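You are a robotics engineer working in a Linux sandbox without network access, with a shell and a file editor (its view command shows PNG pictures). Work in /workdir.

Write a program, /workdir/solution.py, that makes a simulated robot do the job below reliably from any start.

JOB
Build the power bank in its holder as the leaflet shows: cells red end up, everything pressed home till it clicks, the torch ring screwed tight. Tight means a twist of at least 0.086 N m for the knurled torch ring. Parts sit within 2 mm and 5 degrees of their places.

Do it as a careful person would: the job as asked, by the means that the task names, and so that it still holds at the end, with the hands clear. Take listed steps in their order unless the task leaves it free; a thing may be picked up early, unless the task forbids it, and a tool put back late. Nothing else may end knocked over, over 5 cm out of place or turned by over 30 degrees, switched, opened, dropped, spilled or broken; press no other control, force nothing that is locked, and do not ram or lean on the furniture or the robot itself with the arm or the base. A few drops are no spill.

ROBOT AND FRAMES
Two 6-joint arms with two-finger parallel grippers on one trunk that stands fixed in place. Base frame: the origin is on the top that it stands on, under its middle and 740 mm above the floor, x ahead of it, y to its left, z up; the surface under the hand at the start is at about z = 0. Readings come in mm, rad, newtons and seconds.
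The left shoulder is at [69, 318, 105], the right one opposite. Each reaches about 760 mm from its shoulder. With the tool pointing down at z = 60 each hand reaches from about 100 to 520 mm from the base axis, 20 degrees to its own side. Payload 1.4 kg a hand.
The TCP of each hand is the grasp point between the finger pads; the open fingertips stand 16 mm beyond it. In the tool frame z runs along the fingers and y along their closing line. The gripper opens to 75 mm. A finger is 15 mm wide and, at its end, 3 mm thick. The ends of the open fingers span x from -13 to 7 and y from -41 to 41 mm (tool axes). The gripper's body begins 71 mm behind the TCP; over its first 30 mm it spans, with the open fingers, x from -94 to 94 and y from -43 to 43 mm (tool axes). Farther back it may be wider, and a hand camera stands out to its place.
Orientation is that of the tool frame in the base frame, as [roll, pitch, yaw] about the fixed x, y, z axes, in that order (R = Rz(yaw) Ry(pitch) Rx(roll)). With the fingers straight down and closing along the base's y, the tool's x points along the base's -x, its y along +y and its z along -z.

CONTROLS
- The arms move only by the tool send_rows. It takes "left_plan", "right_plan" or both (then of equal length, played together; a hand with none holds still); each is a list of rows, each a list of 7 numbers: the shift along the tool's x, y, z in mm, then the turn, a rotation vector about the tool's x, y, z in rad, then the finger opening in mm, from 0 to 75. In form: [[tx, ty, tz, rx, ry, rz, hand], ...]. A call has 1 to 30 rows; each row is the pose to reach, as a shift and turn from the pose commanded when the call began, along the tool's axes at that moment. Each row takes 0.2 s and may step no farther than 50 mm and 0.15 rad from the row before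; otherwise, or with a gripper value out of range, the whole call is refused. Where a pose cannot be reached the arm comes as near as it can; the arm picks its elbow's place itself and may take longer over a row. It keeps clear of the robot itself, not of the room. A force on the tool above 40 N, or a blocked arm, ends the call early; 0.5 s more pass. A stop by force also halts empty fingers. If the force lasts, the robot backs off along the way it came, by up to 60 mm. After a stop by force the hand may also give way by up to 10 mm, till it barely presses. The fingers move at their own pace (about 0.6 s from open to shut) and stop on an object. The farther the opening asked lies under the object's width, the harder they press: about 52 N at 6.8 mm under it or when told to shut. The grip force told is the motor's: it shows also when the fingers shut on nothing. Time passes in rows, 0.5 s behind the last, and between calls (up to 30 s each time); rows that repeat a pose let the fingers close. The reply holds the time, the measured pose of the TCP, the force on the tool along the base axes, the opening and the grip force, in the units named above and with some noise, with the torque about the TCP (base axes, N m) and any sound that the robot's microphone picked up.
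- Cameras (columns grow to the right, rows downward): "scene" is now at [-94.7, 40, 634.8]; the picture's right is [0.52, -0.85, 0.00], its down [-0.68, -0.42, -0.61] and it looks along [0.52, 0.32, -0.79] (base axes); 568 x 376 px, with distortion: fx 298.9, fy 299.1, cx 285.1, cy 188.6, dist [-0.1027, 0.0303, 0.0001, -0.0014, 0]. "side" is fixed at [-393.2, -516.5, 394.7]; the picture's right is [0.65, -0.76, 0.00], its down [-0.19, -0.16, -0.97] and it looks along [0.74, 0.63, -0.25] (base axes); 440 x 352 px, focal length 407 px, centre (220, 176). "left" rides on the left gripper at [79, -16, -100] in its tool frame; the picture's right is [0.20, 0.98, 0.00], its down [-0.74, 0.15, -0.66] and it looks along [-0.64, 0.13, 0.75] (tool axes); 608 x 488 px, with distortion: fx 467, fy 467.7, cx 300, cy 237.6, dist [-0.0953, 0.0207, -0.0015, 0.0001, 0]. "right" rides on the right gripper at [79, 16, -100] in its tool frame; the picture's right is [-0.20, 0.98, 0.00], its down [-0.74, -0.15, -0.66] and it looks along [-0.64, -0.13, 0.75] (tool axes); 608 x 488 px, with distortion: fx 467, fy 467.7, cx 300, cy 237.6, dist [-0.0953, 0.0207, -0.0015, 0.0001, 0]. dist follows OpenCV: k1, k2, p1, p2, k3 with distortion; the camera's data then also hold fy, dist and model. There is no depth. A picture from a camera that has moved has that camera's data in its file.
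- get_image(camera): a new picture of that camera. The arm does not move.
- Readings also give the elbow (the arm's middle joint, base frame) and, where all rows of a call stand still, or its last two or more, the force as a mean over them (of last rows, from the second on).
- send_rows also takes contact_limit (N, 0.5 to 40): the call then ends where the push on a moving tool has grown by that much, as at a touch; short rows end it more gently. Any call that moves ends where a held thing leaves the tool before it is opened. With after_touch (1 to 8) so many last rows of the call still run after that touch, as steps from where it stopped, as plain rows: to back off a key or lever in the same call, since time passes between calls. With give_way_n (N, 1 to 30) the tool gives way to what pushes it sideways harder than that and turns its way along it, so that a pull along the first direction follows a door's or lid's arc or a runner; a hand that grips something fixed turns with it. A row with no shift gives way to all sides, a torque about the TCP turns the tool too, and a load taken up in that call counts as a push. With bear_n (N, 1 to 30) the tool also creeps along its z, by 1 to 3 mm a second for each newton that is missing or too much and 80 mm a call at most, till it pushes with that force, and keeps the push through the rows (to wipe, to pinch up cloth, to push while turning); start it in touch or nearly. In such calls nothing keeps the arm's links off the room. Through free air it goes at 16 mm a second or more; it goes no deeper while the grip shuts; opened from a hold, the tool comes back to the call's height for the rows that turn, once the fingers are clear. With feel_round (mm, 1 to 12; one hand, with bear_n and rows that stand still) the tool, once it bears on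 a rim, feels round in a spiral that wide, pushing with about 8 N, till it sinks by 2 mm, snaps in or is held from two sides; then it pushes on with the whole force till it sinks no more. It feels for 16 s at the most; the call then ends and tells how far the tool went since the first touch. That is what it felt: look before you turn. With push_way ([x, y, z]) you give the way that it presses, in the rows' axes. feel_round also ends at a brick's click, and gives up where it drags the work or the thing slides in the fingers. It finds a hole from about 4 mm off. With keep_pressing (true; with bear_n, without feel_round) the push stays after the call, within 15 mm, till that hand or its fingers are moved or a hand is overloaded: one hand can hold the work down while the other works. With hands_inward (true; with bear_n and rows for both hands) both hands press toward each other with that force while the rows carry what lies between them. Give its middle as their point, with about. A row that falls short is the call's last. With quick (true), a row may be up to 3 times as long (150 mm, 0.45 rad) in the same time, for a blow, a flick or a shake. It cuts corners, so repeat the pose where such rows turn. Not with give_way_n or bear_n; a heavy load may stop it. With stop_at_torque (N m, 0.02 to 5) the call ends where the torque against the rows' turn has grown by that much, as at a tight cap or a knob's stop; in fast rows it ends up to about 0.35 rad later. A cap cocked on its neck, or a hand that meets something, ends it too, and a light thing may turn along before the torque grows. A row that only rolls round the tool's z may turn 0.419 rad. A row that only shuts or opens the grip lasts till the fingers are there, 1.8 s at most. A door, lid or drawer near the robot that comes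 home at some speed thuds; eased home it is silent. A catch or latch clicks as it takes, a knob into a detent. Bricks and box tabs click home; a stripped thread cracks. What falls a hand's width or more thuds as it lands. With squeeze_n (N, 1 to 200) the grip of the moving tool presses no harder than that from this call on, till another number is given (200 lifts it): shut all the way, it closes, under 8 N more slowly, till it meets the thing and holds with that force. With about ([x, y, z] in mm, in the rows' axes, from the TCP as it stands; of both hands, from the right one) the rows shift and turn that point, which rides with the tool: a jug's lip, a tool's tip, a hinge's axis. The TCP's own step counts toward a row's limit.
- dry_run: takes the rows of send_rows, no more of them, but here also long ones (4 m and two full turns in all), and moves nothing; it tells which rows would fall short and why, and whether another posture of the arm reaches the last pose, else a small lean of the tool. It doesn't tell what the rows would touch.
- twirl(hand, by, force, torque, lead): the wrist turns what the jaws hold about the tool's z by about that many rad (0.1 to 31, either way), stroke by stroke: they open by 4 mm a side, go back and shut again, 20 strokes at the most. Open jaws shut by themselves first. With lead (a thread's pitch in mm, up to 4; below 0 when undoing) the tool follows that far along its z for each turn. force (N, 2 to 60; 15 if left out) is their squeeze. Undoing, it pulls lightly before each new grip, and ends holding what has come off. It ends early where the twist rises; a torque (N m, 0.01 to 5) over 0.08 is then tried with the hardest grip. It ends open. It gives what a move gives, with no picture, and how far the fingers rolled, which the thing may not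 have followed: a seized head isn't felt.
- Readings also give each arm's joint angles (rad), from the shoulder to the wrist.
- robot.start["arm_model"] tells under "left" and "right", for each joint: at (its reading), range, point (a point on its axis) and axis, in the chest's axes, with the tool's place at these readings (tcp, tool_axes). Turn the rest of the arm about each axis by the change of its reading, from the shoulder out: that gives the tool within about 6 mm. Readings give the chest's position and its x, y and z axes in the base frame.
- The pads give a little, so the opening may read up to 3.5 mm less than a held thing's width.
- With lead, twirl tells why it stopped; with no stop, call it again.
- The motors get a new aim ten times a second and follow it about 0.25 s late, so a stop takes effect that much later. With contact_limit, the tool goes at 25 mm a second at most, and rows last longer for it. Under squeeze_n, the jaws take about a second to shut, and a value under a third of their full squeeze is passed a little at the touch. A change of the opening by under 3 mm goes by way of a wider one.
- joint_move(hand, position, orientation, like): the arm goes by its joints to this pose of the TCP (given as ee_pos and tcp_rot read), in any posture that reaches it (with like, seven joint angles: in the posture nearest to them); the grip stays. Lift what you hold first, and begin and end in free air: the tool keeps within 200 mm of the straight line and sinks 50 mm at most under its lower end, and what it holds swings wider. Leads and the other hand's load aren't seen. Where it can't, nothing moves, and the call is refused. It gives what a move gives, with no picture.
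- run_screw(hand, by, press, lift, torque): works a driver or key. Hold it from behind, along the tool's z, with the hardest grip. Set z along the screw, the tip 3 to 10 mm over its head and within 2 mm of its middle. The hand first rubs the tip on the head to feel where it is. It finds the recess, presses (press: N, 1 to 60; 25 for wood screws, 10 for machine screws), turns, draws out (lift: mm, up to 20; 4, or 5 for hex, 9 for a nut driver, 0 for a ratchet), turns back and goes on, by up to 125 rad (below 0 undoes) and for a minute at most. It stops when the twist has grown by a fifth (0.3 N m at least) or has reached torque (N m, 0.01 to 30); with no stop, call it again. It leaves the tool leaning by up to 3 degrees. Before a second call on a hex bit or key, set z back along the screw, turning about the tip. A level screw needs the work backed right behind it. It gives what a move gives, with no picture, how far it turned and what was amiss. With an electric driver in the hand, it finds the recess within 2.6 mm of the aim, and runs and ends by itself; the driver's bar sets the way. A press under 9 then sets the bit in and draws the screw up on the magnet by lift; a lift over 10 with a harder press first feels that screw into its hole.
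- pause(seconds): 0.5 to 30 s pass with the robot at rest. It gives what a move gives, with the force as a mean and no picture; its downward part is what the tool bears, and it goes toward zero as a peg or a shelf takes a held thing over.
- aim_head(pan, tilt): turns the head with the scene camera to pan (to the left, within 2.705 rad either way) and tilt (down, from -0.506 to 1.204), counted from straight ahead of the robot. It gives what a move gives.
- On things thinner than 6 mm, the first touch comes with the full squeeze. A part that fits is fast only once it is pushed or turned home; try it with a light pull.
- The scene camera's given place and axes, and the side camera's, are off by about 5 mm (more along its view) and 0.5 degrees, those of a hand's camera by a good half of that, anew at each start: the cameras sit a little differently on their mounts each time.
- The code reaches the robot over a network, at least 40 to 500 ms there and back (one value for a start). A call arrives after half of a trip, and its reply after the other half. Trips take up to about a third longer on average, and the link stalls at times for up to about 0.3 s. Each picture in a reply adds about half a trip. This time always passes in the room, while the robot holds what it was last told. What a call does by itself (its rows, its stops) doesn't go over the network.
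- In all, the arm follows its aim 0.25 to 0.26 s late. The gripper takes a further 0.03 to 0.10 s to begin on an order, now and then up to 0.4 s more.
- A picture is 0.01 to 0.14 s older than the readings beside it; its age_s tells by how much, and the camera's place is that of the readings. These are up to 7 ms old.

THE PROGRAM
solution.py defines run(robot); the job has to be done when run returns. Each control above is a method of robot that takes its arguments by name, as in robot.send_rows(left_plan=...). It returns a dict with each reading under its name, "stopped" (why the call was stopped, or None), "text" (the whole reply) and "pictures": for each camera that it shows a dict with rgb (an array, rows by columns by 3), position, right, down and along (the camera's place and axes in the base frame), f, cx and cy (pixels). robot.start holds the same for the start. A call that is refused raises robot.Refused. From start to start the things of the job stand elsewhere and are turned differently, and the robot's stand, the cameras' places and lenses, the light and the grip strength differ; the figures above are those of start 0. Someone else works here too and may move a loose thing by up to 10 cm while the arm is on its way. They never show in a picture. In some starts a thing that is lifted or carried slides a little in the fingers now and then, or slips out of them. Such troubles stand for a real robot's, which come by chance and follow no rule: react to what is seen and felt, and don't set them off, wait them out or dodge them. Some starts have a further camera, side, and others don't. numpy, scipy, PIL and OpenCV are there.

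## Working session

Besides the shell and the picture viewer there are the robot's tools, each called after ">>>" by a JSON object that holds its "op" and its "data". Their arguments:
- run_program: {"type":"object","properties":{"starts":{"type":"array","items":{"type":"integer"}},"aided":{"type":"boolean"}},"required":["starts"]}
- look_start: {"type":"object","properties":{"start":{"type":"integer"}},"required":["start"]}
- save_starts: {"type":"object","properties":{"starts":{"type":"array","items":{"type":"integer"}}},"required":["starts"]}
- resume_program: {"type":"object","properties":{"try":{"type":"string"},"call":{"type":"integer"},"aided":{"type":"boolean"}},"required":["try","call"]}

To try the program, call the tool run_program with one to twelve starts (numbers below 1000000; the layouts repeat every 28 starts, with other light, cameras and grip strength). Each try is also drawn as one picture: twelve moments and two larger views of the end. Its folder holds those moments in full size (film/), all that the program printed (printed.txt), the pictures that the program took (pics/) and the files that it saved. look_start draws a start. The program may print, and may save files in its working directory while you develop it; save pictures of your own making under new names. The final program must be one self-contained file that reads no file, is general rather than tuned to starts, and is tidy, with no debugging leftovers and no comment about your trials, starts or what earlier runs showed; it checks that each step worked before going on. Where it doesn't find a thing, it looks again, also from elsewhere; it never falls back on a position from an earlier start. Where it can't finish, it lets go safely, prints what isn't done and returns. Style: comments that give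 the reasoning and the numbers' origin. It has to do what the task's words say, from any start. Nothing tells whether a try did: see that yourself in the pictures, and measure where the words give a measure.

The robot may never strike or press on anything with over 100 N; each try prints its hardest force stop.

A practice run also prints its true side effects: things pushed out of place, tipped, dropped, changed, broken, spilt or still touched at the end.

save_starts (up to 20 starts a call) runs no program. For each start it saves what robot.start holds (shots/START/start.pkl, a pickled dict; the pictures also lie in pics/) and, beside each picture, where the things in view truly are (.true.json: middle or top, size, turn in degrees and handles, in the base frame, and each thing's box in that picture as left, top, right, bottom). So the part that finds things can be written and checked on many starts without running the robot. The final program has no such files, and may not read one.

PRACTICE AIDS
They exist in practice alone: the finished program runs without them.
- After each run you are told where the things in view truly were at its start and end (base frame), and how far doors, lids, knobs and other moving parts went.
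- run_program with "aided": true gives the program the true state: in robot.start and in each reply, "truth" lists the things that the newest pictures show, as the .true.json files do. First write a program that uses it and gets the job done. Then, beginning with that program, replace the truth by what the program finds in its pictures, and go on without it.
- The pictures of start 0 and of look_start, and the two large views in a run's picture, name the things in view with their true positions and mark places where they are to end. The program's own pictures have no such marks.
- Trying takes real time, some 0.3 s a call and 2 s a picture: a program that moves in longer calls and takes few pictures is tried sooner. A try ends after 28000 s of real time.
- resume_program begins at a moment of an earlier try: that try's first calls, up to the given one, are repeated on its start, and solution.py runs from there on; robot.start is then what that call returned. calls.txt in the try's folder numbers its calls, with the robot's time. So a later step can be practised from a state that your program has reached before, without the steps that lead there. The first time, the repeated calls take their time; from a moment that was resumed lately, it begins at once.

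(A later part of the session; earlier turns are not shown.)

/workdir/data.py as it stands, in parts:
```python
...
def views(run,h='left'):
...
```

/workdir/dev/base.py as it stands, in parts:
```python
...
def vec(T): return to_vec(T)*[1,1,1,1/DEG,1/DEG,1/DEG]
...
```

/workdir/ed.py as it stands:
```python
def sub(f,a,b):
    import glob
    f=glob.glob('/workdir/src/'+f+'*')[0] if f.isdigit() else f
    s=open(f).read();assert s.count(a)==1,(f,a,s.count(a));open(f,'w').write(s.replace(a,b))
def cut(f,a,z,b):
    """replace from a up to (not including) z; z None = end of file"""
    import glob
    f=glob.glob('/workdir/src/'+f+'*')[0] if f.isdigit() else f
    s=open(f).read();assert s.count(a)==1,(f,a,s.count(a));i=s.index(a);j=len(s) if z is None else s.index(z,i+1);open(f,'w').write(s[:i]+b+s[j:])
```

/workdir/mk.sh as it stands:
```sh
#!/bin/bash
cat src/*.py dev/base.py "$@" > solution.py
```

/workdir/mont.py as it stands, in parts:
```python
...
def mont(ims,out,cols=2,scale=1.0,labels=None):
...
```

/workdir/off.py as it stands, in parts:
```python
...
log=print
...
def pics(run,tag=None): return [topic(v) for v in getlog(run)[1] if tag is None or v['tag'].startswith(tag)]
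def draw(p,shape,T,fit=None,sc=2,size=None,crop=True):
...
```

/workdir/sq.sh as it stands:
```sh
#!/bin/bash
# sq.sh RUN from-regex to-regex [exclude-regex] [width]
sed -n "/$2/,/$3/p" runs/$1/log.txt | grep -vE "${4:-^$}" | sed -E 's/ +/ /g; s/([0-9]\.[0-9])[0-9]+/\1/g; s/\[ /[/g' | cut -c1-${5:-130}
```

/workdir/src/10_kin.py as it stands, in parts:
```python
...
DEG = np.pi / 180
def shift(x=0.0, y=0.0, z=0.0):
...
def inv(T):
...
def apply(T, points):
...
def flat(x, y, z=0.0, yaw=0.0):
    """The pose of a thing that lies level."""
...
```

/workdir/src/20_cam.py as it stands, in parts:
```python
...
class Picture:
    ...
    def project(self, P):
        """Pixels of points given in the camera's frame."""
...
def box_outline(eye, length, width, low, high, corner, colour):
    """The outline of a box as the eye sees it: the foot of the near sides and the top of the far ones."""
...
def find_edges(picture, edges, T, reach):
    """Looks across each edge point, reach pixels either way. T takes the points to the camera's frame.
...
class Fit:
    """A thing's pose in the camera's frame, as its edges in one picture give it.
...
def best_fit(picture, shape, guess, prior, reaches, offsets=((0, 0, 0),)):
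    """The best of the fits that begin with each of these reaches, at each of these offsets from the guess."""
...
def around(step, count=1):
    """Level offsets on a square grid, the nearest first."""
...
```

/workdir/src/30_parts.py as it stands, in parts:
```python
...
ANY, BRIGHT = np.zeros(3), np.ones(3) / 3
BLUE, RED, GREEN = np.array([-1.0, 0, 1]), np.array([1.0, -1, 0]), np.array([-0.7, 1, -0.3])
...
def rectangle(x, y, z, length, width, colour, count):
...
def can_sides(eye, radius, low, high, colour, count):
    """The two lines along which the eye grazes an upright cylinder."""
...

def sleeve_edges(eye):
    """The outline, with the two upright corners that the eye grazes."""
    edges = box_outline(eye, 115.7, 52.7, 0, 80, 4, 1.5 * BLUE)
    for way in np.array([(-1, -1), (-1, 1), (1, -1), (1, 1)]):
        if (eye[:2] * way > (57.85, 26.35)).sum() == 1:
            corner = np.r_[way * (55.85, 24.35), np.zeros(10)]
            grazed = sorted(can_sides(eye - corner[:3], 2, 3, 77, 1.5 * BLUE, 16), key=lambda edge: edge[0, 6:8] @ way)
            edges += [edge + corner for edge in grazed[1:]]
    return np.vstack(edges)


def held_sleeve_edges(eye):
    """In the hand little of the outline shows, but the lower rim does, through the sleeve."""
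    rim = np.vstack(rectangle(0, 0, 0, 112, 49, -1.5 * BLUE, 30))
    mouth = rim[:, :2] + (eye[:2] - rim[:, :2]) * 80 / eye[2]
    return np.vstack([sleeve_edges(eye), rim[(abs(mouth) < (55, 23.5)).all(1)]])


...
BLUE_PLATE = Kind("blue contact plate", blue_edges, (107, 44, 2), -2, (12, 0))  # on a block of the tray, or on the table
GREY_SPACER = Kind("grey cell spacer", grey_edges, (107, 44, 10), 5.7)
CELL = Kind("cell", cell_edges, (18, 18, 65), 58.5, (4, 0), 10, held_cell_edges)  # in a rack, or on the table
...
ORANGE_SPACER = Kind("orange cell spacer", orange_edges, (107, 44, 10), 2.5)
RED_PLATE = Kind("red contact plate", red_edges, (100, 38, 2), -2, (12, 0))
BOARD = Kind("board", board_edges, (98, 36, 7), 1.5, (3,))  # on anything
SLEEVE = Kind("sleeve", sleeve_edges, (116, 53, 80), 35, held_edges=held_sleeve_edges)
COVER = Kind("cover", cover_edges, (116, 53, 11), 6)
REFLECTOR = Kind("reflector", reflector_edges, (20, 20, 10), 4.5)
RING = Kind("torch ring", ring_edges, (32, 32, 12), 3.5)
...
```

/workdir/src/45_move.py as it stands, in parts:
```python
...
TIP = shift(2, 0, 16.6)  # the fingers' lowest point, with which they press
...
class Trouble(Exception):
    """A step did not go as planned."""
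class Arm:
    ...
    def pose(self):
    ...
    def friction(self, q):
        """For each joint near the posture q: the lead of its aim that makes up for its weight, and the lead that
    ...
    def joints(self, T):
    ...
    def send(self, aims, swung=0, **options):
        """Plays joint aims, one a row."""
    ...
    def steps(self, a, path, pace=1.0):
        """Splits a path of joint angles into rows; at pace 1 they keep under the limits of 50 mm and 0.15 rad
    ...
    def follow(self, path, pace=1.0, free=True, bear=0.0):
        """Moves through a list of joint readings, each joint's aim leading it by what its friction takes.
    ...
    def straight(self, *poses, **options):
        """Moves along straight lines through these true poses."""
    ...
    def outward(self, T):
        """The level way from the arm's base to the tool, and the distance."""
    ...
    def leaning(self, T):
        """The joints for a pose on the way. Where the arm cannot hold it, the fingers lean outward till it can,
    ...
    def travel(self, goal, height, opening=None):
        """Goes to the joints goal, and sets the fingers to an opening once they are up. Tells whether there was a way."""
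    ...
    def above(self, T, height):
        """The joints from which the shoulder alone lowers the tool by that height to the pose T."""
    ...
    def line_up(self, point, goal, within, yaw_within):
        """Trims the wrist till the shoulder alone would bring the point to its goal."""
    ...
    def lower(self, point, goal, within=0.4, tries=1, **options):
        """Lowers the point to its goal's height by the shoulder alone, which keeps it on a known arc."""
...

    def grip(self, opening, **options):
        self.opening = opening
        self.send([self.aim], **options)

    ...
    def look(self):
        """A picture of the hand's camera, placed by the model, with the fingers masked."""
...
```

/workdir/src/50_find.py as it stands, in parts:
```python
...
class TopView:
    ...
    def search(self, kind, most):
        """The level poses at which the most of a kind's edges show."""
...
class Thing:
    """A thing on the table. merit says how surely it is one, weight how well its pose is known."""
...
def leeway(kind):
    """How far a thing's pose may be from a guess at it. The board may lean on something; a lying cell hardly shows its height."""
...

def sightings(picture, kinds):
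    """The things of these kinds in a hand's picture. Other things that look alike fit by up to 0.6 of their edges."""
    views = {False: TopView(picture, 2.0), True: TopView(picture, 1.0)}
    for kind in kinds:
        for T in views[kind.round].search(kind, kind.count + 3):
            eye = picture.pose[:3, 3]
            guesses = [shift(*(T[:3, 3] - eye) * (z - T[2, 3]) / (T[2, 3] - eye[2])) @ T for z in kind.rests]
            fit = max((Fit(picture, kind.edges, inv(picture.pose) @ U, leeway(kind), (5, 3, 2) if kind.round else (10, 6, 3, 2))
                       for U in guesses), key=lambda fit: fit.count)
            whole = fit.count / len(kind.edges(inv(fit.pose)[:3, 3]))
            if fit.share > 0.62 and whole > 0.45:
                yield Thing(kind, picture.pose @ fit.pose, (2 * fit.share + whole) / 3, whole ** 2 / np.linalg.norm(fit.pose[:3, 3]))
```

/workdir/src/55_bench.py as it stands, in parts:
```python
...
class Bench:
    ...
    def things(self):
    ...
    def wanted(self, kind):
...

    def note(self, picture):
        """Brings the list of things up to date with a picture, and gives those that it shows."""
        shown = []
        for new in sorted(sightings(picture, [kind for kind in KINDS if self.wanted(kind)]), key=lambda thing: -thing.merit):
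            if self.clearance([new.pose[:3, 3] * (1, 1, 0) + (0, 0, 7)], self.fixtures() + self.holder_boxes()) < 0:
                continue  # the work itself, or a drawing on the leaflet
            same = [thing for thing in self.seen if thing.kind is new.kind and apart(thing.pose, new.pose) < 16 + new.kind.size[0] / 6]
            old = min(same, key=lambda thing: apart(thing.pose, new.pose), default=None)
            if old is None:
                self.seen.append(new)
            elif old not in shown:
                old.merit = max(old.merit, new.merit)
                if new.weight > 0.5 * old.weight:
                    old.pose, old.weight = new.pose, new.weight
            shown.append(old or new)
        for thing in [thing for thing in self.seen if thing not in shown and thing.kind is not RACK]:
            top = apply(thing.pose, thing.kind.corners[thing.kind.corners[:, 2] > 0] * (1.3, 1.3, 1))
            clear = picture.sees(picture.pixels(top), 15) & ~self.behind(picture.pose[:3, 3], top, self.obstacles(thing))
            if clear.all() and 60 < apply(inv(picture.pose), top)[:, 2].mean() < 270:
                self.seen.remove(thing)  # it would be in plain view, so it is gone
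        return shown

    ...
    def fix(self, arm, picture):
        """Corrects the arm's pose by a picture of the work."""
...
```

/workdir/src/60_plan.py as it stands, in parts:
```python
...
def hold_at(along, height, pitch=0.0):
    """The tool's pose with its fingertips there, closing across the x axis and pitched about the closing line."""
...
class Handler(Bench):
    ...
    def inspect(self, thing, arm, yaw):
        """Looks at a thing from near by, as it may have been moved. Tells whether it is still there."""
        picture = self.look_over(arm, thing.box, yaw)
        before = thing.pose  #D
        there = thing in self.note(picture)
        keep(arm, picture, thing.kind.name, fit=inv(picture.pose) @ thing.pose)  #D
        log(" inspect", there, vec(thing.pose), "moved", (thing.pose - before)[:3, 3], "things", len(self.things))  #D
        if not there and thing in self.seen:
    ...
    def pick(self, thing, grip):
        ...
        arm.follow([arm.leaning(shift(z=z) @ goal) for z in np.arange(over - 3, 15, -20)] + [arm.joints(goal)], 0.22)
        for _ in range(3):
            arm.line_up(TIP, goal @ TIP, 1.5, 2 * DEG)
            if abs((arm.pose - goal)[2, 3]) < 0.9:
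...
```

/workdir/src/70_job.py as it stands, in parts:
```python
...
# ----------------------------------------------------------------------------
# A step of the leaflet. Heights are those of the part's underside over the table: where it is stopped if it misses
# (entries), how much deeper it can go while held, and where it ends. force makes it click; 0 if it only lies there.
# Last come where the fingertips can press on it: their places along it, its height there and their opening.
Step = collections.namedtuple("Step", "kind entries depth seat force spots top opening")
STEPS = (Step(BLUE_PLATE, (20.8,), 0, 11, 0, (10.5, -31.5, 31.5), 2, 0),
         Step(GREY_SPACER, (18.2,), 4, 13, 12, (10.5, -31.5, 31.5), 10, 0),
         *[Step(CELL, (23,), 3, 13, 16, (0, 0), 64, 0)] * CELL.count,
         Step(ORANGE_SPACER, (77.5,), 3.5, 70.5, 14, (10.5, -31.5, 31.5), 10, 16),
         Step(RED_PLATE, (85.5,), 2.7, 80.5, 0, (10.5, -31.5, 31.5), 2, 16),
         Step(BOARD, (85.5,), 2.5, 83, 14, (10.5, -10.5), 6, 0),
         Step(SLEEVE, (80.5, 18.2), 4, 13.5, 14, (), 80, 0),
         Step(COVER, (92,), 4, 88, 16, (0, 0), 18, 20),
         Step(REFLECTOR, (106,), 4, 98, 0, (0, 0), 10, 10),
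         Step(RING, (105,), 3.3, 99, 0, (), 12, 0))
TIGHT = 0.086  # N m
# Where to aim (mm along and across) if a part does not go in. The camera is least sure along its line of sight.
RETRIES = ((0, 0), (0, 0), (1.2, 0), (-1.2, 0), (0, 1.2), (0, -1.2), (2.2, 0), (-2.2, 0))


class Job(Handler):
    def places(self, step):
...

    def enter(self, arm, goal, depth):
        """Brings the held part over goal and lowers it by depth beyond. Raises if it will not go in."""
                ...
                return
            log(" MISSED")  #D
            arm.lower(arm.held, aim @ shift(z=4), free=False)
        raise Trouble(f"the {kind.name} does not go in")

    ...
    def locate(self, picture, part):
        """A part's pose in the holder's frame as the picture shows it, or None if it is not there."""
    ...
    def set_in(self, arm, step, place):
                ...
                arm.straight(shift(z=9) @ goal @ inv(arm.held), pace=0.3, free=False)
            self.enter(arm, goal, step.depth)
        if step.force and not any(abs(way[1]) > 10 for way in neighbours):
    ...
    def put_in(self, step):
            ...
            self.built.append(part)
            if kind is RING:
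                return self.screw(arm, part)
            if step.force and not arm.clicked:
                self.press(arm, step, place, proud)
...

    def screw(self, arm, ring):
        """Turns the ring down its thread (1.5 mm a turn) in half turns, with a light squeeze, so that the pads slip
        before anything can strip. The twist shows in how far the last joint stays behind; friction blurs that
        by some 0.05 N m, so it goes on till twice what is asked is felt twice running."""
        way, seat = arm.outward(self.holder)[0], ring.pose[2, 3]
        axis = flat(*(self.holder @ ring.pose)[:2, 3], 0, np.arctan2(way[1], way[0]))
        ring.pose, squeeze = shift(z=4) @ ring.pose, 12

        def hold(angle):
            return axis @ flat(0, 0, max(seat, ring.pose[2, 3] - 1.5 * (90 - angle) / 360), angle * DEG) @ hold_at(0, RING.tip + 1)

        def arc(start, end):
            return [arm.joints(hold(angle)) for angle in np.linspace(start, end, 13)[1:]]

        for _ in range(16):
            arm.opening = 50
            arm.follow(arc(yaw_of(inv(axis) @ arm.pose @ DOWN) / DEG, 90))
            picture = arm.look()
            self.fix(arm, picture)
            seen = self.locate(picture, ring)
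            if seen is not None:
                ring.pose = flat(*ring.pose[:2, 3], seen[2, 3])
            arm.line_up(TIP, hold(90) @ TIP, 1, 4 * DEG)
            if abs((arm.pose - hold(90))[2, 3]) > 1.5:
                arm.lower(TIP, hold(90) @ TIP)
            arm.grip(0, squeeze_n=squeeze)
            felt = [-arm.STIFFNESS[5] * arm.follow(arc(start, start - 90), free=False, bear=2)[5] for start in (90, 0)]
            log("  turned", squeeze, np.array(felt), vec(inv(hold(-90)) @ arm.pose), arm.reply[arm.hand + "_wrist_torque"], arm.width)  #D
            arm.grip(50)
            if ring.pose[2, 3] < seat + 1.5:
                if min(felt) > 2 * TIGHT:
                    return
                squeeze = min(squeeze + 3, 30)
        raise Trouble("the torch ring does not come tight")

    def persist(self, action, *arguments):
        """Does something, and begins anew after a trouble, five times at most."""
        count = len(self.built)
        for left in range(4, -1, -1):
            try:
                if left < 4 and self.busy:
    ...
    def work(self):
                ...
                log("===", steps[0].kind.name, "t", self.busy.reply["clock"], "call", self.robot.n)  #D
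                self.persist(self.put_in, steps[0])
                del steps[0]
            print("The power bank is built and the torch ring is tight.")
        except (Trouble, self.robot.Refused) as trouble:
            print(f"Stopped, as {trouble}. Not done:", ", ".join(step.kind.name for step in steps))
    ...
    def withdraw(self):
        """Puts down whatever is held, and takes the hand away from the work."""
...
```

```bash
cd /workdir
python3 - <<'E'
from ed import *
# expected poses in sightings
sub('50','''def sightings(picture, kinds):
    """The things of these kinds in a hand's picture. Other things that look alike fit by up to 0.6 of their edges."""''','''def sightings(picture, kinds, expected=None):
    """The things of these kinds in a hand's picture; one that is expected is also sought just where it was.
    Other things that look alike fit by up to 0.6 of their edges."""''')
cut('50','        for T in views[kind.round].search','            whole = ','''        eye, reaches = picture.pose[:3, 3], (5, 3, 2) if kind.round else (10, 6, 3, 2)
        fits = [max((Fit(picture, kind.edges, inv(picture.pose) @ shift(*(T[:3, 3] - eye) * (z - T[2, 3]) / (T[2, 3] - eye[2])) @ T, leeway(kind), reaches)
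                     for z in kind.rests), key=lambda fit: fit.count) for T in views[kind.round].search(kind, kind.count + 3)]
        if expected and expected.kind is kind:
            fits.append(best_fit(picture, kind.edges, inv(picture.pose) @ expected.pose, leeway(kind), (4, 8, 20), around(4)))
        for fit in fits:
''')
sub('55','def note(self, picture):','def note(self, picture, expected=None):')
sub('55','if self.wanted(kind)]), key','if self.wanted(kind)], expected), key')
sub('60','self.note(picture)','self.note(picture, thing)')
cut('70','# A step of the leaflet.','class Job','''# A step of the leaflet. Heights are those of the part's underside over the table: where it is stopped if it misses
# (entries), how much deeper it can go while held, and where it ends. It still goes in from play mm off.
# force makes it click; 0 if it only lies there.
# Last come where the fingertips can press on it: their places along it, its height there and their opening.
Step = collections.namedtuple("Step", "kind entries depth seat play force spots top opening")
STEPS = (Step(BLUE_PLATE, (20.8,), 0, 11, 1.4, 0, (10.5, -31.5, 31.5), 2, 0),
         Step(GREY_SPACER, (18.2,), 4, 13, 1, 12, (10.5, -31.5, 31.5), 10, 0),
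         *[Step(CELL, (23,), 3, 13, 1.2, 16, (0, 0), 64, 0)] * CELL.count,
         Step(ORANGE_SPACER, (77.5,), 3.5, 70.5, 1.2, 14, (10.5, -31.5, 31.5), 10, 16),
         Step(RED_PLATE, (85.5,), 2.7, 80.5, 1, 0, (10.5, -31.5, 31.5), 2, 16),
         Step(BOARD, (85.5,), 2.5, 83, 1, 14, (10.5, -10.5), 6, 0),
         Step(SLEEVE, (80.5, 18.2), 4, 13.5, 1, 14, (), 80, 0),
         Step(COVER, (92,), 3.5, 88, 0.8, 16, (0, 0), 18, 20),
         Step(REFLECTOR, (106,), 4, 98, 0.7, 0, (0, 0), 10, 10),
         Step(RING, (106.5,), 3.3, 103.7, 0.6, 0, (), 12, 0))
RING_HOME = 99  # the ring's height when it is screwed down, three turns after its thread takes
TIGHT = 0.086  # N m


''')
cut('70','    def enter(self','            for _ in range(3):\n                arm.follow([arm.above(aim','''    def enter(self, arm, step, goal):
        """Brings the held part over goal and lowers it by the step's depth. Each miss tells where the opening is not;
        the next aim is where it then most likely is. The camera is least sure along x, its line of sight."""
        kind, depth, offsets = step.kind, step.depth, np.array(around(0.3, 10))
        odds = (1 + ((offsets / (1.7, 1.3)) ** 2).sum(1)) ** -2.5

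        def takes(offset):
            return np.exp(-((offsets - offset) ** 2).sum(1) / (2 * step.play ** 2))

        for _ in range(12):
            aim = goal @ shift(*max(offsets, key=lambda offset: odds @ takes(offset)))
''')
sub('70','''            log(" MISSED")  #D
''','''            log(" MISSED")  #D
            odds *= 1 - 0.8 * takes((inv(goal) @ arm.pose @ arm.held)[:2, 3])
''')
sub('70','self.enter(arm, goal, step.depth)','self.enter(arm, step, goal)')
sub('70','''            if kind is RING:
                return self.screw(arm, part)
''','')
sub('70','''                self.persist(self.put_in, steps[0])
''','''                self.persist(self.put_in, steps[0])
                if steps[0].kind is RING:
                    self.persist(self.screw, self.busy, self.built[-1])
''')
cut('70','    def screw(self','    def persist','''    def screw(self, arm, ring):
        """Turns the ring down its thread (1.5 mm a turn) in half turns, with a light squeeze, so that the pads slip
        before anything can strip. Near the end it goes in short steps, as pads that slip for long run off the ring.
        Once it stops, it is twisted with the hardest grip."""
        way = arm.outward(self.holder)[0]

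        def hold(angle):
            height = max(RING_HOME, ring.pose[2, 3] - 1.5 * (90 - angle) / 360)
            return flat(*(self.holder @ ring.pose)[:2, 3], height, np.arctan2(way[1], way[0]) + angle * DEG) @ hold_at(0, RING.tip + 1)

        def arc(start, end):
            return [arm.joints(hold(angle)) for angle in np.linspace(start, end, int(abs(end - start) / 8) + 2)[1:]]

        def take_hold():
            picture = arm.look()
            self.fix(arm, picture)
            seen = self.locate(picture, ring)
            if seen is not None:
                ring.pose = shift(*seen[:3, 3])
            arm.line_up(TIP, hold(90) @ TIP, 1, 4 * DEG)
            if abs((arm.pose - hold(90))[2, 3]) > 1.5:
                arm.lower(TIP, hold(90) @ TIP)

        self.travel(arm, arm.joints(hold(90)) * 0 + arm.leaning(shift(z=18) @ hold(90)), 50)
        arm.straight(hold(90), pace=0.2)
        self.again = take_hold, arc, hold  #D
        stopped = False
        for _ in range(20):
            take_hold()
            if stopped:
                arm.grip(0, squeeze_n=200)
                borne = [arm.twist(3 * TIGHT) for _ in range(3)]
                log("  borne", np.array(borne), vec(inv(hold(90)) @ arm.pose), arm.width)  #D
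                if min(borne[1:]) > 2 * TIGHT and arm.width > RING.size[1] - 4:
                    return arm.grip(50)
                arm.grip(40)
            arm.grip(0, squeeze_n=15)
            stride = 30 if ring.pose[2, 3] < RING_HOME + 2 else 90
            for angle in range(90 - stride, -91, -stride):
                felt = -arm.STIFFNESS[5] * arm.follow(arc(angle + stride, angle), free=False, bear=2)[5]
                log("  turned", angle, round(felt, 2), vec(inv(hold(angle)) @ arm.pose), arm.reply[arm.hand + "_wrist_torque"], arm.width)  #D
                stopped = felt > TIGHT and stride == 30
                if stopped:
                    break
            arm.grip(50)
            arm.follow(arc(angle, 90))
        raise Trouble("the torch ring does not come tight")

''')
sub('70','arm.joints(hold(90)) * 0 + ','')
sub('45','    def grip(self, opening','''    def twist(self, torque):
        """Twists clockwise with this torque (N m), by setting the last joint's aim just so far beyond it.
        Gives what is left of the torque once the joint has followed as far as it can."""
        rest, stick = self.friction(self.q)
        start, lead = self.q + rest, np.eye(6)[5] * (torque / self.STIFFNESS[5] + np.sign(torque) * stick[5])
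        self.send([start - share * lead for share in (0.3, 0.6, 1, 1, 1)])
        return torque - self.STIFFNESS[5] * (start - rest - self.q)[5]

    def grip(self, opening''')
E
cat > dev/ring.py <<'E'
def main(robot):
    global STEPS
    STEPS=STEPS[-4:];j=Job(robot);j.withdraw=lambda:0;j.work()
    arm=j.busy;take_hold,arc,hold=j.again
    def tw(*ts):
        for t in ts:
            r=arm.twist(t);log('  twist',t,round(r,3),arm.q[3:]/DEG,arm.reply[arm.hand+'_wrist_torque'],arm.width,arm.reply[arm.hand+'_finger_force'])
    take_hold();arm.grip(0,squeeze_n=200)
    tw(.26,.26,.26,-.001,-.05,-.1,-.1,-.15,-.15,-.2,-.2,-.3,-.3,-.4,-.4,-.2,-.1,.1,.26,.26,.26,.26,.26,.26)
    for s in(15,30,200):
        arm.grip(50);arm.follow(arc(80,90));take_hold();arm.grip(0,squeeze_n=s);log(' squeeze',s)
        tw(.1,.2,.3,.4,.5,.7)
    tw(1,1.3,1.6);arm.grip(50);arm.follow(arc(80,90));take_hold()
    Job.withdraw(j)
E
./mk.sh dev/ring.py && python3 - <<'E'
from off import *
for p in pics('028_start29','sleeve')[:3]:
    th=Thing(SLEEVE,p.pose@p.v['fit']);t=time.time()
    print([(vec(s.pose),s.merit) for s in sightings(p,[SLEEVE],th)],time.time()-t)
E
```

```text
[] 0.30563998222351074
[] 0.3012068271636963
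[(array([ 613.47, -370.46,    2.68,   -0.37,    0.41,   38.92]), np.float64(0.6))] 0.3102121353149414
```

```bash
cd /workdir && python3 - <<'E'
from off import *
ims=[]
for p in pics('028_start29','sleeve')[:3]:
    f=best_fit(p,sleeve_edges,p.v['fit'],leeway(SLEEVE),(4,8,20),around(4));print(f.share,f.count,len(sleeve_edges(inv(f.pose)[:3,3])),vec(inv(p.v['fit'])@f.pose))
    ims.append(draw(p,sleeve_edges,f.pose,f,size=400))
mont(ims,'v/a.png',3,1)
E
```

```text
0.6 48 104 [-0.08  2.    1.37 -0.23 -0.91  0.84]
0.5875 47 104 [ 1.28  1.22  2.93 -0.08 -0.77  0.84]
0.65 52 104 [0.59 0.35 0.86 1.3  0.32 0.76]
```

View /workdir/v/a.png

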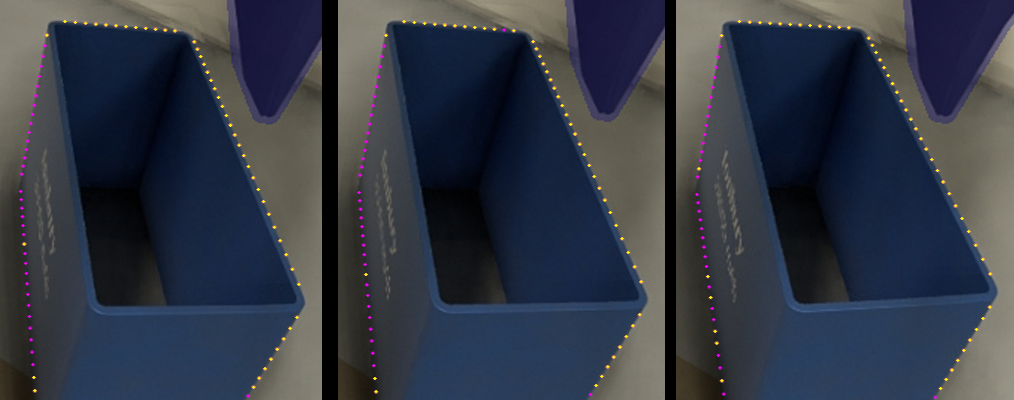

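```bash
cd /workdir && python3 - <<'E'
from off import *
def mk(l,w): return lambda eye: np.vstack(rectangle(0,0,80,l,w,-2*BRIGHT,16))
for r in('028_start29','028_start33','028_start3','026_start3','025_start0'):
  for p in pics(r,'sleeve')[:(3 if '29' in r else 9)]:
    f=best_fit(p,sleeve_edges,p.v['fit'],leeway(SLEEVE),(4,8),around(4));eye=inv(f.pose)[:3,3]
    e=mk(112,49)(0);pts,n,pl,c=find_edges(p,e,f.pose,4);uv=p.project(apply(f.pose,pts));m=(pl-(uv*n).sum(1))*np.linalg.norm(pts-eye,axis=1)/467
    o=[]
    for ax,s in((0,-1),(0,1),(1,-1),(1,1)):
        k=pts[:,ax]*s>(55.9,24.4)[ax];o.append(f"{k.sum()}:{np.median(m[k]):.2f}" if k.any() else '-')
    g=best_fit(p,lambda eye:np.vstack([sleeve_edges(eye),e]),p.v['fit'],leeway(SLEEVE),(4,8),around(4))
    print(r[-7:],p.v['n'],p.v['width'],eye.round(),round(f.share,2),f.count,c,*o,'->',round(g.share,2))
E
```

```text
start29 505 74.8 [-145.   63.  209.] 0.59 47 46 7:1.15 7:0.90 16:-0.04 16:0.39 -> 0.62
start29 514 74.8 [-147.   66.  210.] 0.59 47 46 7:1.06 7:1.02 16:-0.07 16:0.57 -> 0.62
start29 526 74.8 [-145.   70.  207.] 0.65 52 46 7:1.07 7:0.90 16:-0.07 16:0.31 -> 0.67
start33 526 74.7 [128.  20. 217.] 0.96 55 38 7:1.12 - 16:-0.07 8:-1.16 -> 0.91
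start33 530 74.7 [-101.  -20.  187.] 1.0 56 36 - 7:0.99 14:-0.08 15:-0.18 -> 0.91
start33 538 52.3 [-101.  -18.  142.] 0.81 39 31 - 7:0.70 7:-0.54 7:-0.12 -> 0.62
start33 542 52.3 [-101.  -19.  141.] 1.0 48 31 1:-0.66 7:0.65 6:-0.58 6:0.09 -> 0.67
start33 546 52.3 [-101.  -19.  141.] 0.92 45 30 2:0.35 7:0.62 5:-0.58 8:0.06 -> 0.71
start33 554 52.3 [-101.  -19.  142.] 0.84 41 32 - 7:0.71 7:-0.21 8:-0.05 -> 0.62
start33 562 52.3 [-100.  -20.  141.] 0.8 36 29 4:0.39 7:0.74 2:0.30 7:0.13 -> 0.67
start33 571 75.2 [-128.  -19.  226.] 0.93 97 46 3:1.44 7:0.34 12:-0.17 16:0.03 -> 0.87
_start3 512 74.9 [-142.    5.  230.] 0.99 81 46 - 7:1.05 16:-0.14 16:-0.00 -> 0.91
_start3 516 74.9 [-101.   13.  186.] 0.97 66 45 5:0.91 7:0.87 16:-0.03 16:-0.06 -> 0.93
_start3 523 52.6 [-97.  -9. 138.] 0.91 41 29 - 7:0.54 6:0.01 8:-0.07 -> 0.78
_start3 527 52.6 [-97.  -9. 138.] 0.89 39 29 - 6:0.64 5:0.04 8:0.05 -> 0.69
_start3 531 52.6 [-97.  -9. 138.] 1.0 43 29 2:-0.34 6:0.74 5:0.03 8:0.04 -> 0.78
_start3 536 52.6 [-97. -10. 138.] 0.95 42 29 1:-0.35 6:0.68 5:0.11 7:0.04 -> 0.72
_start3 547 74.5 [-123.  -13.  227.] 0.91 95 46 7:0.71 7:0.84 16:-0.18 16:0.03 -> 0.91
_start3 102 75.1 [-123.   10.  207.] 0.99 80 46 - 7:0.91 16:-0.05 13:-0.01 -> 0.87
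_start3 106 75.1 [-100.   14.  197.] 1.0 62 41 3:0.80 7:0.96 15:-0.07 16:-0.04 -> 0.95
_start3 112 52.4 [-96. -13. 139.] 0.91 42 30 - 7:0.60 7:-0.07 8:0.01 -> 0.76
_start3 115 52.4 [-96. -12. 138.] 0.87 41 30 1:0.08 7:0.67 6:-0.05 8:0.13 -> 0.72
_start3 118 52.4 [-96. -13. 138.] 1.0 45 30 - 7:0.73 6:-0.10 8:0.13 -> 0.77
_start3 124 52.4 [-96. -13. 138.] 0.85 39 30 - 7:0.69 5:-0.23 7:0.07 -> 0.69
_start3 131 74.9 [-122.  -11.  226.] 0.87 90 46 7:1.11 7:0.06 16:-0.20 16:-0.01 -> 0.87
_start0 96 74.6 [-103.   -2.  226.] 0.9 80 46 1:-1.30 7:-0.15 16:-0.13 16:0.01 -> 0.84
_start0 101 74.6 [-84. -27. 200.] 0.87 60 38 - 7:-0.13 15:-0.16 16:-0.13 -> 0.87
_start0 106 74.6 [ 99.  38. 212.] 0.87 58 46 7:-0.35 7:0.41 16:-0.23 16:0.08 -> 0.92
_start0 111 74.6 [-85.  -3. 196.] 1.0 64 42 - 7:-0.09 15:-0.03 16:0.01 -> 0.92
_start0 116 53.3 [-74. -10. 151.] 1.0 20 18 1:0.69 - 6:-0.13 6:-0.00 -> 0.85
_start0 119 52.9 [-73. -10. 151.] 0.67 14 17 1:0.66 - 5:-0.16 6:0.00 -> 0.69
_start0 122 52.9 [-74. -10. 151.] 1.0 21 18 6:0.59 - 5:-0.11 6:0.02 -> 0.85
_start0 130 52.9 [-73. -10. 151.] 1.0 21 18 6:0.40 - 5:-0.15 6:0.00 -> 0.92
_start0 137 52.8 [-73.  -9. 152.] 0.9 19 18 - - 5:-0.15 6:-0.03 -> 0.87
```

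```bash
cd /workdir && python3 - <<'E'
from off import *
def mk(k):
  def f(eye):
    edges=sleeve_edges(eye);s=eye-edges[:,:3]
    edges[(edges[:,2]<79)&((s*edges[:,6:9]).sum(1)<.3*np.linalg.norm(s,axis=1)),9:]-=k*BRIGHT;return edges
  return f
for r in('028_start29','028_start33','028_start3','025_start0'):
  o=[]
  for p in pics(r,'sleeve')[:(3 if '29' in r else 9)]:
    o.append('/'.join(f"{100*best_fit(p,mk(k),p.v['fit'],leeway(SLEEVE),(4,8),around(4)).share:.0f}" for k in(0,1,2)))
  print(r,*o)
E
```

```text
028_start29 59/75/76 59/74/74 65/82/84
028_start33 96/98/98 100/100/100 81/58/59 100/96/92 92/92/62 84/84/83 80/92/92 93/83/82
028_start3 99/99/98 97/97/94 91/91/91 89/89/86 100/95/82 95/83/85 91/81/80
025_start0 90/90/85 87/90/90 87/85/79 100/100/100 100/100/100 67/95/95 100/86/67 100/100/95 90/100/95
```

```bash
cd /workdir && python3 - <<'E'
from ed import *
cut('30','def sleeve_edges','def held_sleeve','''def sleeve_outline(eye):
    """The outline, with the two upright corners that the eye grazes."""
    edges = box_outline(eye, 115.7, 52.7, 0, 80, 4, 1.5 * BLUE)
    for way in np.array([(-1, -1), (-1, 1), (1, -1), (1, 1)]):
        if (eye[:2] * way > (57.85, 26.35)).sum() == 1:
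            corner = np.r_[way * (55.85, 24.35), np.zeros(10)]
            grazed = sorted(can_sides(eye - corner[:3], 2, 3, 77, 1.5 * BLUE, 16), key=lambda edge: edge[0, 6:8] @ way)
            edges += [edge + corner for edge in grazed[1:]]
    return np.vstack(edges)


def sleeve_edges(eye):
    """A side that is seen at a flat angle mirrors the table: it is hardly blue, but still darker."""
    edges = sleeve_outline(eye)
    edges[(edges[:, 2] < 79) & (((eye - edges[:, :3]) * edges[:, 6:9]).sum(1) < 0.3 * np.linalg.norm(eye)), 9:] -= BRIGHT
    return edges


''')
sub('30','np.vstack([sleeve_edges(eye), rim','np.vstack([sleeve_outline(eye), rim')
cut('50','        if expected and expected.kind',None,'''        again = [best_fit(picture, kind.edges, inv(picture.pose) @ expected.pose, leeway(kind), (4, 8), around(4))] if expected and expected.kind is kind else []
        for fit in fits + again:
            whole, ease = fit.count / len(kind.edges(inv(fit.pose)[:3, 3])), 0.1 * (fit in again)
            if fit.share > 0.62 - ease and whole > 0.45 - ease:
                yield Thing(kind, picture.pose @ fit.pose, (2 * fit.share + whole) / 3, whole ** 2 / np.linalg.norm(fit.pose[:3, 3]))
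''')
E
./mk.sh dev/ring.py && python3 - <<'E'
from off import *
for p in pics('028_start29','sleeve')[:3]:
    th=Thing(SLEEVE,p.pose@p.v['fit']);t=time.time()
    print([(vec(s.pose),s.merit) for s in sightings(p,[SLEEVE],th)],time.time()-t)
E
```

```text
[(array([ 615.06, -370.14,    2.67,   -0.43,   -0.06,   39.27]), np.float64(0.6923076923076922)), (array([ 614.36, -370.32,    3.08,   -0.5 ,    0.22,   39.07]), np.float64(0.6923076923076922))] 0.19685745239257812
[(array([ 613.52, -370.3 ,    2.9 ,   -0.22,    0.31,   38.98]), np.float64(0.6807692307692307)), (array([ 613.07, -370.43,    3.18,   -0.29,    0.48,   38.85]), np.float64(0.6807692307692307))] 0.19260787963867188
[(array([ 612.94, -370.54,    2.98,   -0.39,    0.59,   38.74]), np.float64(0.7269230769230769)), (array([ 612.31, -370.65,    3.37,   -0.44,    0.79,   38.54]), np.float64(0.7615384615384615))] 0.1996622085571289
```

>>> {"op": "run_program", "data": {"starts": [29,35,38], "aided": true}}

```text
start 29: the program ran to its end; ended at 882 s after 426 calls; force stops 0; side effects: none; picture: runs/029_start29/film.png
truly, at the start (base frame, mm): blue contact plate middle [361.0, 130.0, 13.0], turned -88.0 degrees; red contact plate middle [435.0, 130.0, 13.0], turned -92.0 degrees; torch reflector middle [240.0, -418.0, 5.0], turned 93.0 degrees; grey cell spacer middle [158.0, 170.0, 5.0], turned -150.0 degrees; lithium cell middle [192.0, -175.0, 37.0], turned -97.0 degrees; lithium cell middle [187.0, -215.0, 37.0], turned -50.0 degrees; lithium cell middle [183.0, -255.0, 37.0], turned -3.0 degrees; lithium cell middle [178.0, -295.0, 37.0], turned 44.0 degrees; lithium cell middle [345.0, -349.0, 33.0], turned -7.0 degrees; lithium cell middle [367.0, -146.0, 33.0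], turned 91.0 degrees; lithium cell middle [255.0, -217.0, 37.0], turned 59.0 degrees; lithium cell middle [261.0, -257.0, 37.0], turned 106.0 degrees; lithium cell middle [267.0, -296.0, 37.0], turned 153.0 degrees; lithium cell middle [273.0, -336.0, 37.0], turned -160.0 degrees; orange cell spacer middle [419.0, -235.0, 8.0], turned -94.0 degrees; power bank board middle [192.0, 29.0, 7.0], turned -39.0 degrees
truly, at the end (base frame, mm): blue contact plate middle [361.0, 130.0, 13.0], turned -88.0 degrees; red contact plate middle [435.0, 130.0, 13.0], turned -92.0 degrees; torch reflector middle [315.0, -70.0, 103.0], turned -91.0 degrees; grey cell spacer middle [158.0, 170.0, 5.0], turned -150.0 degrees; lithium cell middle [192.0, -175.0, 37.0], turned -97.0 degrees; lithium cell middle [187.0, -215.0, 37.0], turned -50.0 degrees; lithium cell middle [183.0, -255.0, 37.0], turned -3.0 degrees; lithium cell middle [178.0, -295.0, 37.0], turned 44.0 degrees; lithium cell middle [345.0, -349.0, 33.0], turned -7.0 degrees; lithium cell middle [367.0, -146.0, 33.0], turned 91.0 degrees; lithium cell middle [255.0, -217.0, 37.0], turned 59.0 degrees; lithium cell middle [261.0, -257.0, 37.0], turned 106.0 degrees; lithium cell middle [267.0, -296.0, 37.0], turned 153.0 degrees; lithium cell middle [273.0, -336.0, 37.0], turned -160.0 degrees; orange cell spacer middle [419.0, -235.0, 8.0], turned -94.0 degrees; power bank board middle [192.0, 29.0, 7.0], turned -39.0 degrees
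The power bank is built and the torch ring is tight.

start 35: the program ran to its end; ended at 364 s after 268 calls; force stops 0; side effects: none; picture: runs/029_start35/film.png
truly, at the start (base frame, mm): blue contact plate middle [353.0, 572.0, 13.0], turned -83.0 degrees; red contact plate middle [426.0, 579.0, 13.0], turned -87.0 degrees; torch reflector middle [376.0, -37.0, 5.0], turned 169.0 degrees; grey cell spacer middle [145.0, 509.0, 5.0], turned 16.0 degrees; lithium cell middle [162.0, 218.0, 37.0], turned -65.0 degrees; lithium cell middle [179.0, 182.0, 37.0], turned -18.0 degrees; lithium cell middle [196.0, 146.0, 37.0], turned 29.0 degrees; lithium cell middle [212.0, 109.0, 37.0], turned 76.0 degrees; lithium cell middle [227.0, 12.0, 33.0], turned 163.0 degrees; lithium cell middle [330.0, 195.0, 37.0], turned 4.0 degrees; lithium cell middle [400.0, 257.0, 33.0], turned 110.0 degrees; lithium cell middle [330.0, 115.0, 37.0], turned 98.0 degrees; lithium cell middle [330.0, 75.0, 37.0], turned 145.0 degrees; lithium cell middle [330.0, 35.0, 37.0], turned -168.0 degrees; orange cell spacer middle [407.0, 149.0, 8.0], turned -90.0 degrees; power bank board middle [384.0, 377.0, 7.0], turned -90.0 degrees
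truly, at the end (base frame, mm): blue contact plate middle [353.0, 572.0, 13.0], turned -83.0 degrees; red contact plate middle [426.0, 579.0, 13.0], turned -87.0 degrees; torch reflector middle [376.0, -37.0, 5.0], turned 169.0 degrees; grey cell spacer middle [145.0, 509.0, 5.0], turned 16.0 degrees; lithium cell middle [162.0, 218.0, 37.0], turned -65.0 degrees; lithium cell middle [179.0, 182.0, 37.0], turned -18.0 degrees; lithium cell middle [196.0, 146.0, 37.0], turned 29.0 degrees; lithium cell middle [212.0, 109.0, 37.0], turned 76.0 degrees; lithium cell middle [227.0, 12.0, 33.0], turned 163.0 degrees; lithium cell middle [330.0, 195.0, 37.0], turned 4.0 degrees; lithium cell middle [400.0, 257.0, 33.0], turned 110.0 degrees; lithium cell middle [330.0, 115.0, 37.0], turned 98.0 degrees; lithium cell middle [330.0, 75.0, 37.0], turned 145.0 degrees; lithium cell middle [330.0, 35.0, 37.0], turned -168.0 degrees; orange cell spacer middle [407.0, 149.0, 8.0], turned -90.0 degrees; power bank board middle [384.0, 377.0, 7.0], turned -90.0 degrees
Stopped, as no sleeve was found. Not done: sleeve, cover, reflector, torch ring
ack (most recent call last):
  File "solution.py", line 2034, in run
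    try: main(Rec(robot))
         ~~~~^^^^^^^^^^^^
  File "solution.py", line 2040, in main
    arm=j.busy;take_hold,arc,hold=j.again
                                  ^^^^^^^
AttributeError: 'Job' object has no attribute 'again'

start 38: the program ran to its end; ended at 561 s after 1017 calls; force stops 0; side effects: none; picture: runs/029_start38/film.png
truly, at the start (base frame, mm): blue contact plate middle [329.0, 591.0, 13.0], turned -91.0 degrees; red contact plate middle [403.0, 587.0, 13.0], turned -95.0 degrees; torch reflector middle [110.0, 202.0, 5.0], turned -51.0 degrees; grey cell spacer middle [210.0, 280.0, 5.0], turned 105.0 degrees; lithium cell middle [255.0, 146.0, 37.0], turned -88.0 degrees; lithium cell middle [256.0, 106.0, 37.0], turned -41.0 degrees; lithium cell middle [257.0, 66.0, 37.0], turned 6.0 degrees; lithium cell middle [162.0, 58.0, 33.0], turned -177.0 degrees; lithium cell middle [177.0, 99.0, 33.0], turned 98.0 degrees; lithium cell middle [307.0, 217.0, 33.0], turned -58.0 degrees; lithium cell middle [414.0, 106.0, 33.0], turned -98.0 degrees; lithium cell middle [319.0, 84.0, 37.0], turned 101.0 degrees; lithium cell middle [321.0, 44.0, 37.0], turned 148.0 degrees; lithium cell middle [323.0, 4.0, 37.0], turned -165.0 degrees; orange cell spacer middle [431.0, 10.0, 8.0], turned 41.0 degrees; power bank board middle [188.0, 563.0, 7.0], turned -101.0 degrees
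truly, at the end (base frame, mm): blue contact plate middle [329.0, 591.0, 13.0], turned -91.0 degrees; red contact plate middle [403.0, 587.0, 13.0], turned -95.0 degrees; torch reflector middle [110.0, 202.0, 5.0], turned -51.0 degrees; grey cell spacer middle [210.0, 280.0, 5.0], turned 105.0 degrees; lithium cell middle [255.0, 146.0, 37.0], turned -88.0 degrees; lithium cell middle [256.0, 106.0, 37.0], turned -41.0 degrees; lithium cell middle [257.0, 66.0, 37.0], turned 6.0 degrees; lithium cell middle [162.0, 58.0, 33.0], turned -177.0 degrees; lithium cell middle [177.0, 99.0, 33.0], turned 98.0 degrees; lithium cell middle [307.0, 217.0, 33.0], turned -58.0 degrees; lithium cell middle [414.0, 106.0, 33.0], turned -98.0 degrees; lithium cell middle [319.0, 84.0, 37.0], turned 101.0 degrees; lithium cell middle [321.0, 44.0, 37.0], turned 148.0 degrees; lithium cell middle [323.0, 4.0, 37.0], turned -165.0 degrees; orange cell spacer middle [431.0, 10.0, 8.0], turned 41.0 degrees; power bank board middle [188.0, 563.0, 7.0], turned -101.0 degrees
Stopped, as the reflector cannot be gripped where it lies. Not done: reflector, torch ring
ack (most recent call last):
  File "solution.py", line 2034, in run
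    try: main(Rec(robot))
         ~~~~^^^^^^^^^^^^
  File "solution.py", line 2040, in main
    arm=j.busy;take_hold,arc,hold=j.again
                                  ^^^^^^^
AttributeError: 'Job' object has no attribute 'again'
```

```bash
cd /workdir; ./sq.sh 029_start29 "=== torch" "borne" "fix|lined|held|inspect|close" 70 | grep -v turned| tr '\n' '|'; echo;  grep -E "turned" runs/029_start29/log.txt | awk '{printf "%s:%s ",$2,$3}'; echo; sed -n '/borne/,$p' runs/029_start29/log.txt | grep -vE "fix|lined" | sed -E 's/ +/ /g' | cut -c1-100
```

```text
=== torch ring t 475.4 call 247| grip 1.7 right [0. 0. 4.2 0. -10. 0. ] 48.0 q [21.7 39.3 -15.0 -31.8 | at [0.3 -0.6 -0.2 -0.1 -0.3 -0.1]| entered [-0.3 -0.0 -0.1 0.1 0.4 -0.2] False| MISSED| entered [0.2 0.0 -0.0 0.1 0.3 0.1 ] False| MISSED| entered [0.8 -0.0 0.0 0.2 0.5 -0.0] False| MISSED| entered [-0.9 -0.3 -2.6 -0.1 0.7 -0.1] False| measure torch ring 0.9 [0.0 -0.1 -0.0 0.6 1.5 0.0] []| measure torch ring 0.8 [0.1 -0.3 0.3 -0.6 0.2 0. ] []| measure torch ring 0.8 [0.0 -0.0 -0.8 0.0 0.5 0. ] []| measure torch ring 0.8 [0.0 -0.0 -0.8 -0.0 0.4 0.0] []| measure torch ring 0.8 [-0.0 -0.0 -0.6 0.2 0.7 -0.0] []| measure torch ring 0.8 [0.0 0.0 -0.9 0.2 0.6 -0.0] []| measure torch ring 0.8 [-0.0 0.0 -0.5 0.5 0.4 -0. ] []| measure torch ring 0.8 [0.0 -0.0 -0.8 0.1 0.7 -0.0] []| measure torch ring 0.8 [-0.0 0.0 -0.0 0.5 0.8 -0.0] []| borne [0.2 0.2 0.2] [-0.3 -0.0 0.2 -0.0 0.1 0.3] 30.9|
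0:0.02 -90:0.0 0:0.01 -90:0.05 0:-0.01 -90:0.03 0:-0.01 -90:0.03 60:0.02 30:0.01 0:-0.01 -30:0.0 -60:0.02 -90:0.04 60:0.0 30:0.0 0:0.02 -30:0.07 -60:0.02 -90:-0.02 60:0.24 
 borne [0.2 0.24 0.24] [-0.33 -0.05 0.28 -0.05 0.1 0.37] 30.9
 measure torch ring 0.92 [ 0.01 0.01 0.03 0.15 0.72 -0.02] []
 twist 0.26 0.172 [-12. -0.08 80.93] [-0.08, 0.04, 0.16] 31.1 53.2
 twist 0.26 0.21 [-11.99 -0.08 80.64] [-0.08, 0.09, 0.21] 31.1 54.1
 twist 0.26 0.199 [-12.04 -0.1 80.29] [-0.09, 0.06, 0.19] 31.1 53.3
 twist -0.001 0.014 [-12.05 -0.1 80.38] [-0.06, 0.01, -0.01] 31.1 53.8
 twist -0.05 -0.005 [-12.02 -0.13 80.63] [-0.02, 0.0, -0.05] 31.1 53.9
 twist -0.1 -0.059 [-12.03 -0.09 80.87] [-0.05, -0.02, -0.05] 31.1 54.4
 twist -0.1 -0.094 [-12.01 -0.1 80.9 ] [-0.03, 0.01, -0.05] 31.1 53.8
 twist -0.15 -0.067 [-11.92 -0.09 81.38] [0.03, 0.0, -0.12] 31.1 54.1
 twist -0.15 -0.12 [-11.91 -0.06 81.55] [0.0, -0.07, -0.12] 31.1 54.2
 twist -0.2 -0.161 [-11.81 -0.06 81.77] [0.01, -0.05, -0.11] 31.1 54.0
 twist -0.2 -0.17 [-11.79 0.01 81.94] [0.03, -0.09, -0.08] 31.1 54.6
 twist -0.3 -0.208 [-11.78 -0.02 82.47] [0.02, -0.1, -0.13] 31.1 53.7
 twist -0.3 -0.199 [-11.65 0.02 83.05] [0.01, -0.09, -0.15] 31.1 54.0
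 twist -0.4 -0.205 [-11.62 0.05 84.17] [0.04, -0.08, -0.19] 31.1 53.7
 twist -0.4 -0.245 [-11.47 0.09 85.06] [0.1, -0.1, -0.15] 31.1 54.3
 twist -0.2 -0.152 [-11.51 0.09 85.33] [0.02, -0.04, -0.1] 31.1 53.9
 twist -0.1 -0.093 [-11.36 0.02 85.37] [0.05, -0.07, -0.06] 31.1 53.7
 twist 0.1 0.043 [-11.41 0.04 85.05] [0.0, -0.02, 0.08] 31.1 54.3
 twist 0.26 0.132 [-11.54 -0.03 84.31] [-0.04, -0.02, 0.12] 31.1 54.4
 twist 0.26 0.194 [-11.56 -0.02 83.94] [-0.08, 0.02, 0.18] 31.1 54.0
 twist 0.26 0.208 [-11.63 -0.01 83.64] [-0.05, 0.03, 0.25] 31.1 54.2
 twist 0.26 0.208 [-11.64 -0.01 83.34] [-0.07, 0.02, 0.13] 31.1 53.8
 twist 0.26 0.225 [-11.66 -0.02 83.14] [-0.04, 0.05, 0.17] 31.1 54.3
 twist 0.26 0.202 [-11.68 -0.01 82.81] [-0.09, 0.05, 0.21] 31.1 54.1
 measure torch ring 0.89 [ 0.1 -0.02 -0.12 0.14 0.94 0. ] []
 squeeze 15
 twist 0.1 0.077 [-11.67 0.16 82.66] [0.03, -0.05, 0.14] 32.0 13.1
 twist 0.2 0.16 [-11.74 0.16 82.43] [-0.03, -0.03, 0.13] 32.0 13.0
 twist 0.3 0.195 [-11.81 0.16 81.83] [-0.06, 0.07, 0.17] 32.0 13.1
 twist 0.4 0.208 [-11.99 0.16 80.73] [-0.08, 0.04, 0.2] 32.0 13.7
 twist 0.5 0.24 [-12.23 0.15 79.24] [-0.08, 0.08, 0.16] 32.1 13.5
 twist 0.7 0.208 [-12.68 0.13 76.42] [-0.09, 0.08, 0.17] 32.0 13.7
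 measure torch ring 0.86 [ 0. 0.08 -0.04 0.23 0.62 0. ] []
 squeeze 30
 twist 0.1 0.077 [-12.2 0.16 82.55] [-0.08, 0.06, 0.11] 31.3 25.6
 twist 0.2 0.157 [-12.22 0.1 82.3 ] [-0.09, 0.08, 0.17] 31.3 26.2
 twist 0.3 0.232 [-12.19 0.1 81.91] [-0.06, 0.05, 0.21] 31.3 26.4
 twist 0.4 0.26 [-12.39 0.1 81.11] [-0.1, 0.07, 0.27] 31.3 25.8
 twist 0.5 0.311 [-12.53 0.09 80.03] [-0.08, 0.1, 0.3] 31.3 26.0
 twist 0.7 0.407 [-12.74 0.14 78.35] [-0.08, 0.09, 0.35] 31.3 25.5
 measure torch ring 0.85 [ 0.02 -0.05 -0.08 0.09 0.57 0.02] []
 squeeze 200
 twist 0.1 0.068 [-12.29 0.03 82.73] [-0.05, 0.01, 0.06] 30.8 54.2
 twist 0.2 0.167 [-12.28 -0.05 82.54] [0.01, -0.06, 0.17] 30.8 54.1
 twist 0.3 0.262 [-12.33 -0.03 82.32] [-0.05, 0.06, 0.2] 30.8 54.0
 twist 0.4 0.299 [-12.41 -0.01 81.74] [-0.07, 0.1, 0.26] 30.8 54.3
 twist 0.5 0.378 [-12.45 -0.04 81.04] [-0.07, 0.13, 0.29] 30.8 54.0
 twist 0.7 0.45 [-12.65 -0.08 79.61] [-0.11, 0.16, 0.39] 30.8 54.4
 twist 1 0.537 [-12.95 -0.18 76.95] [-0.15, 0.14, 0.42] 30.8 54.0
 twist 1.3 0.635 [-13.4 -0.38 73.14] [-0.15, 0.16, 0.57] 30.8 54.2
 twist 1.6 0.736 [-13.94 -0.65 68.19] [-0.11, 0.17, 0.65] 30.9 53.9
 measure torch ring 0.93 [-0.04 -0.02 0.13 0.3 0.44 -0.01] []
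end 426 calls 991 s, cpu 52
```

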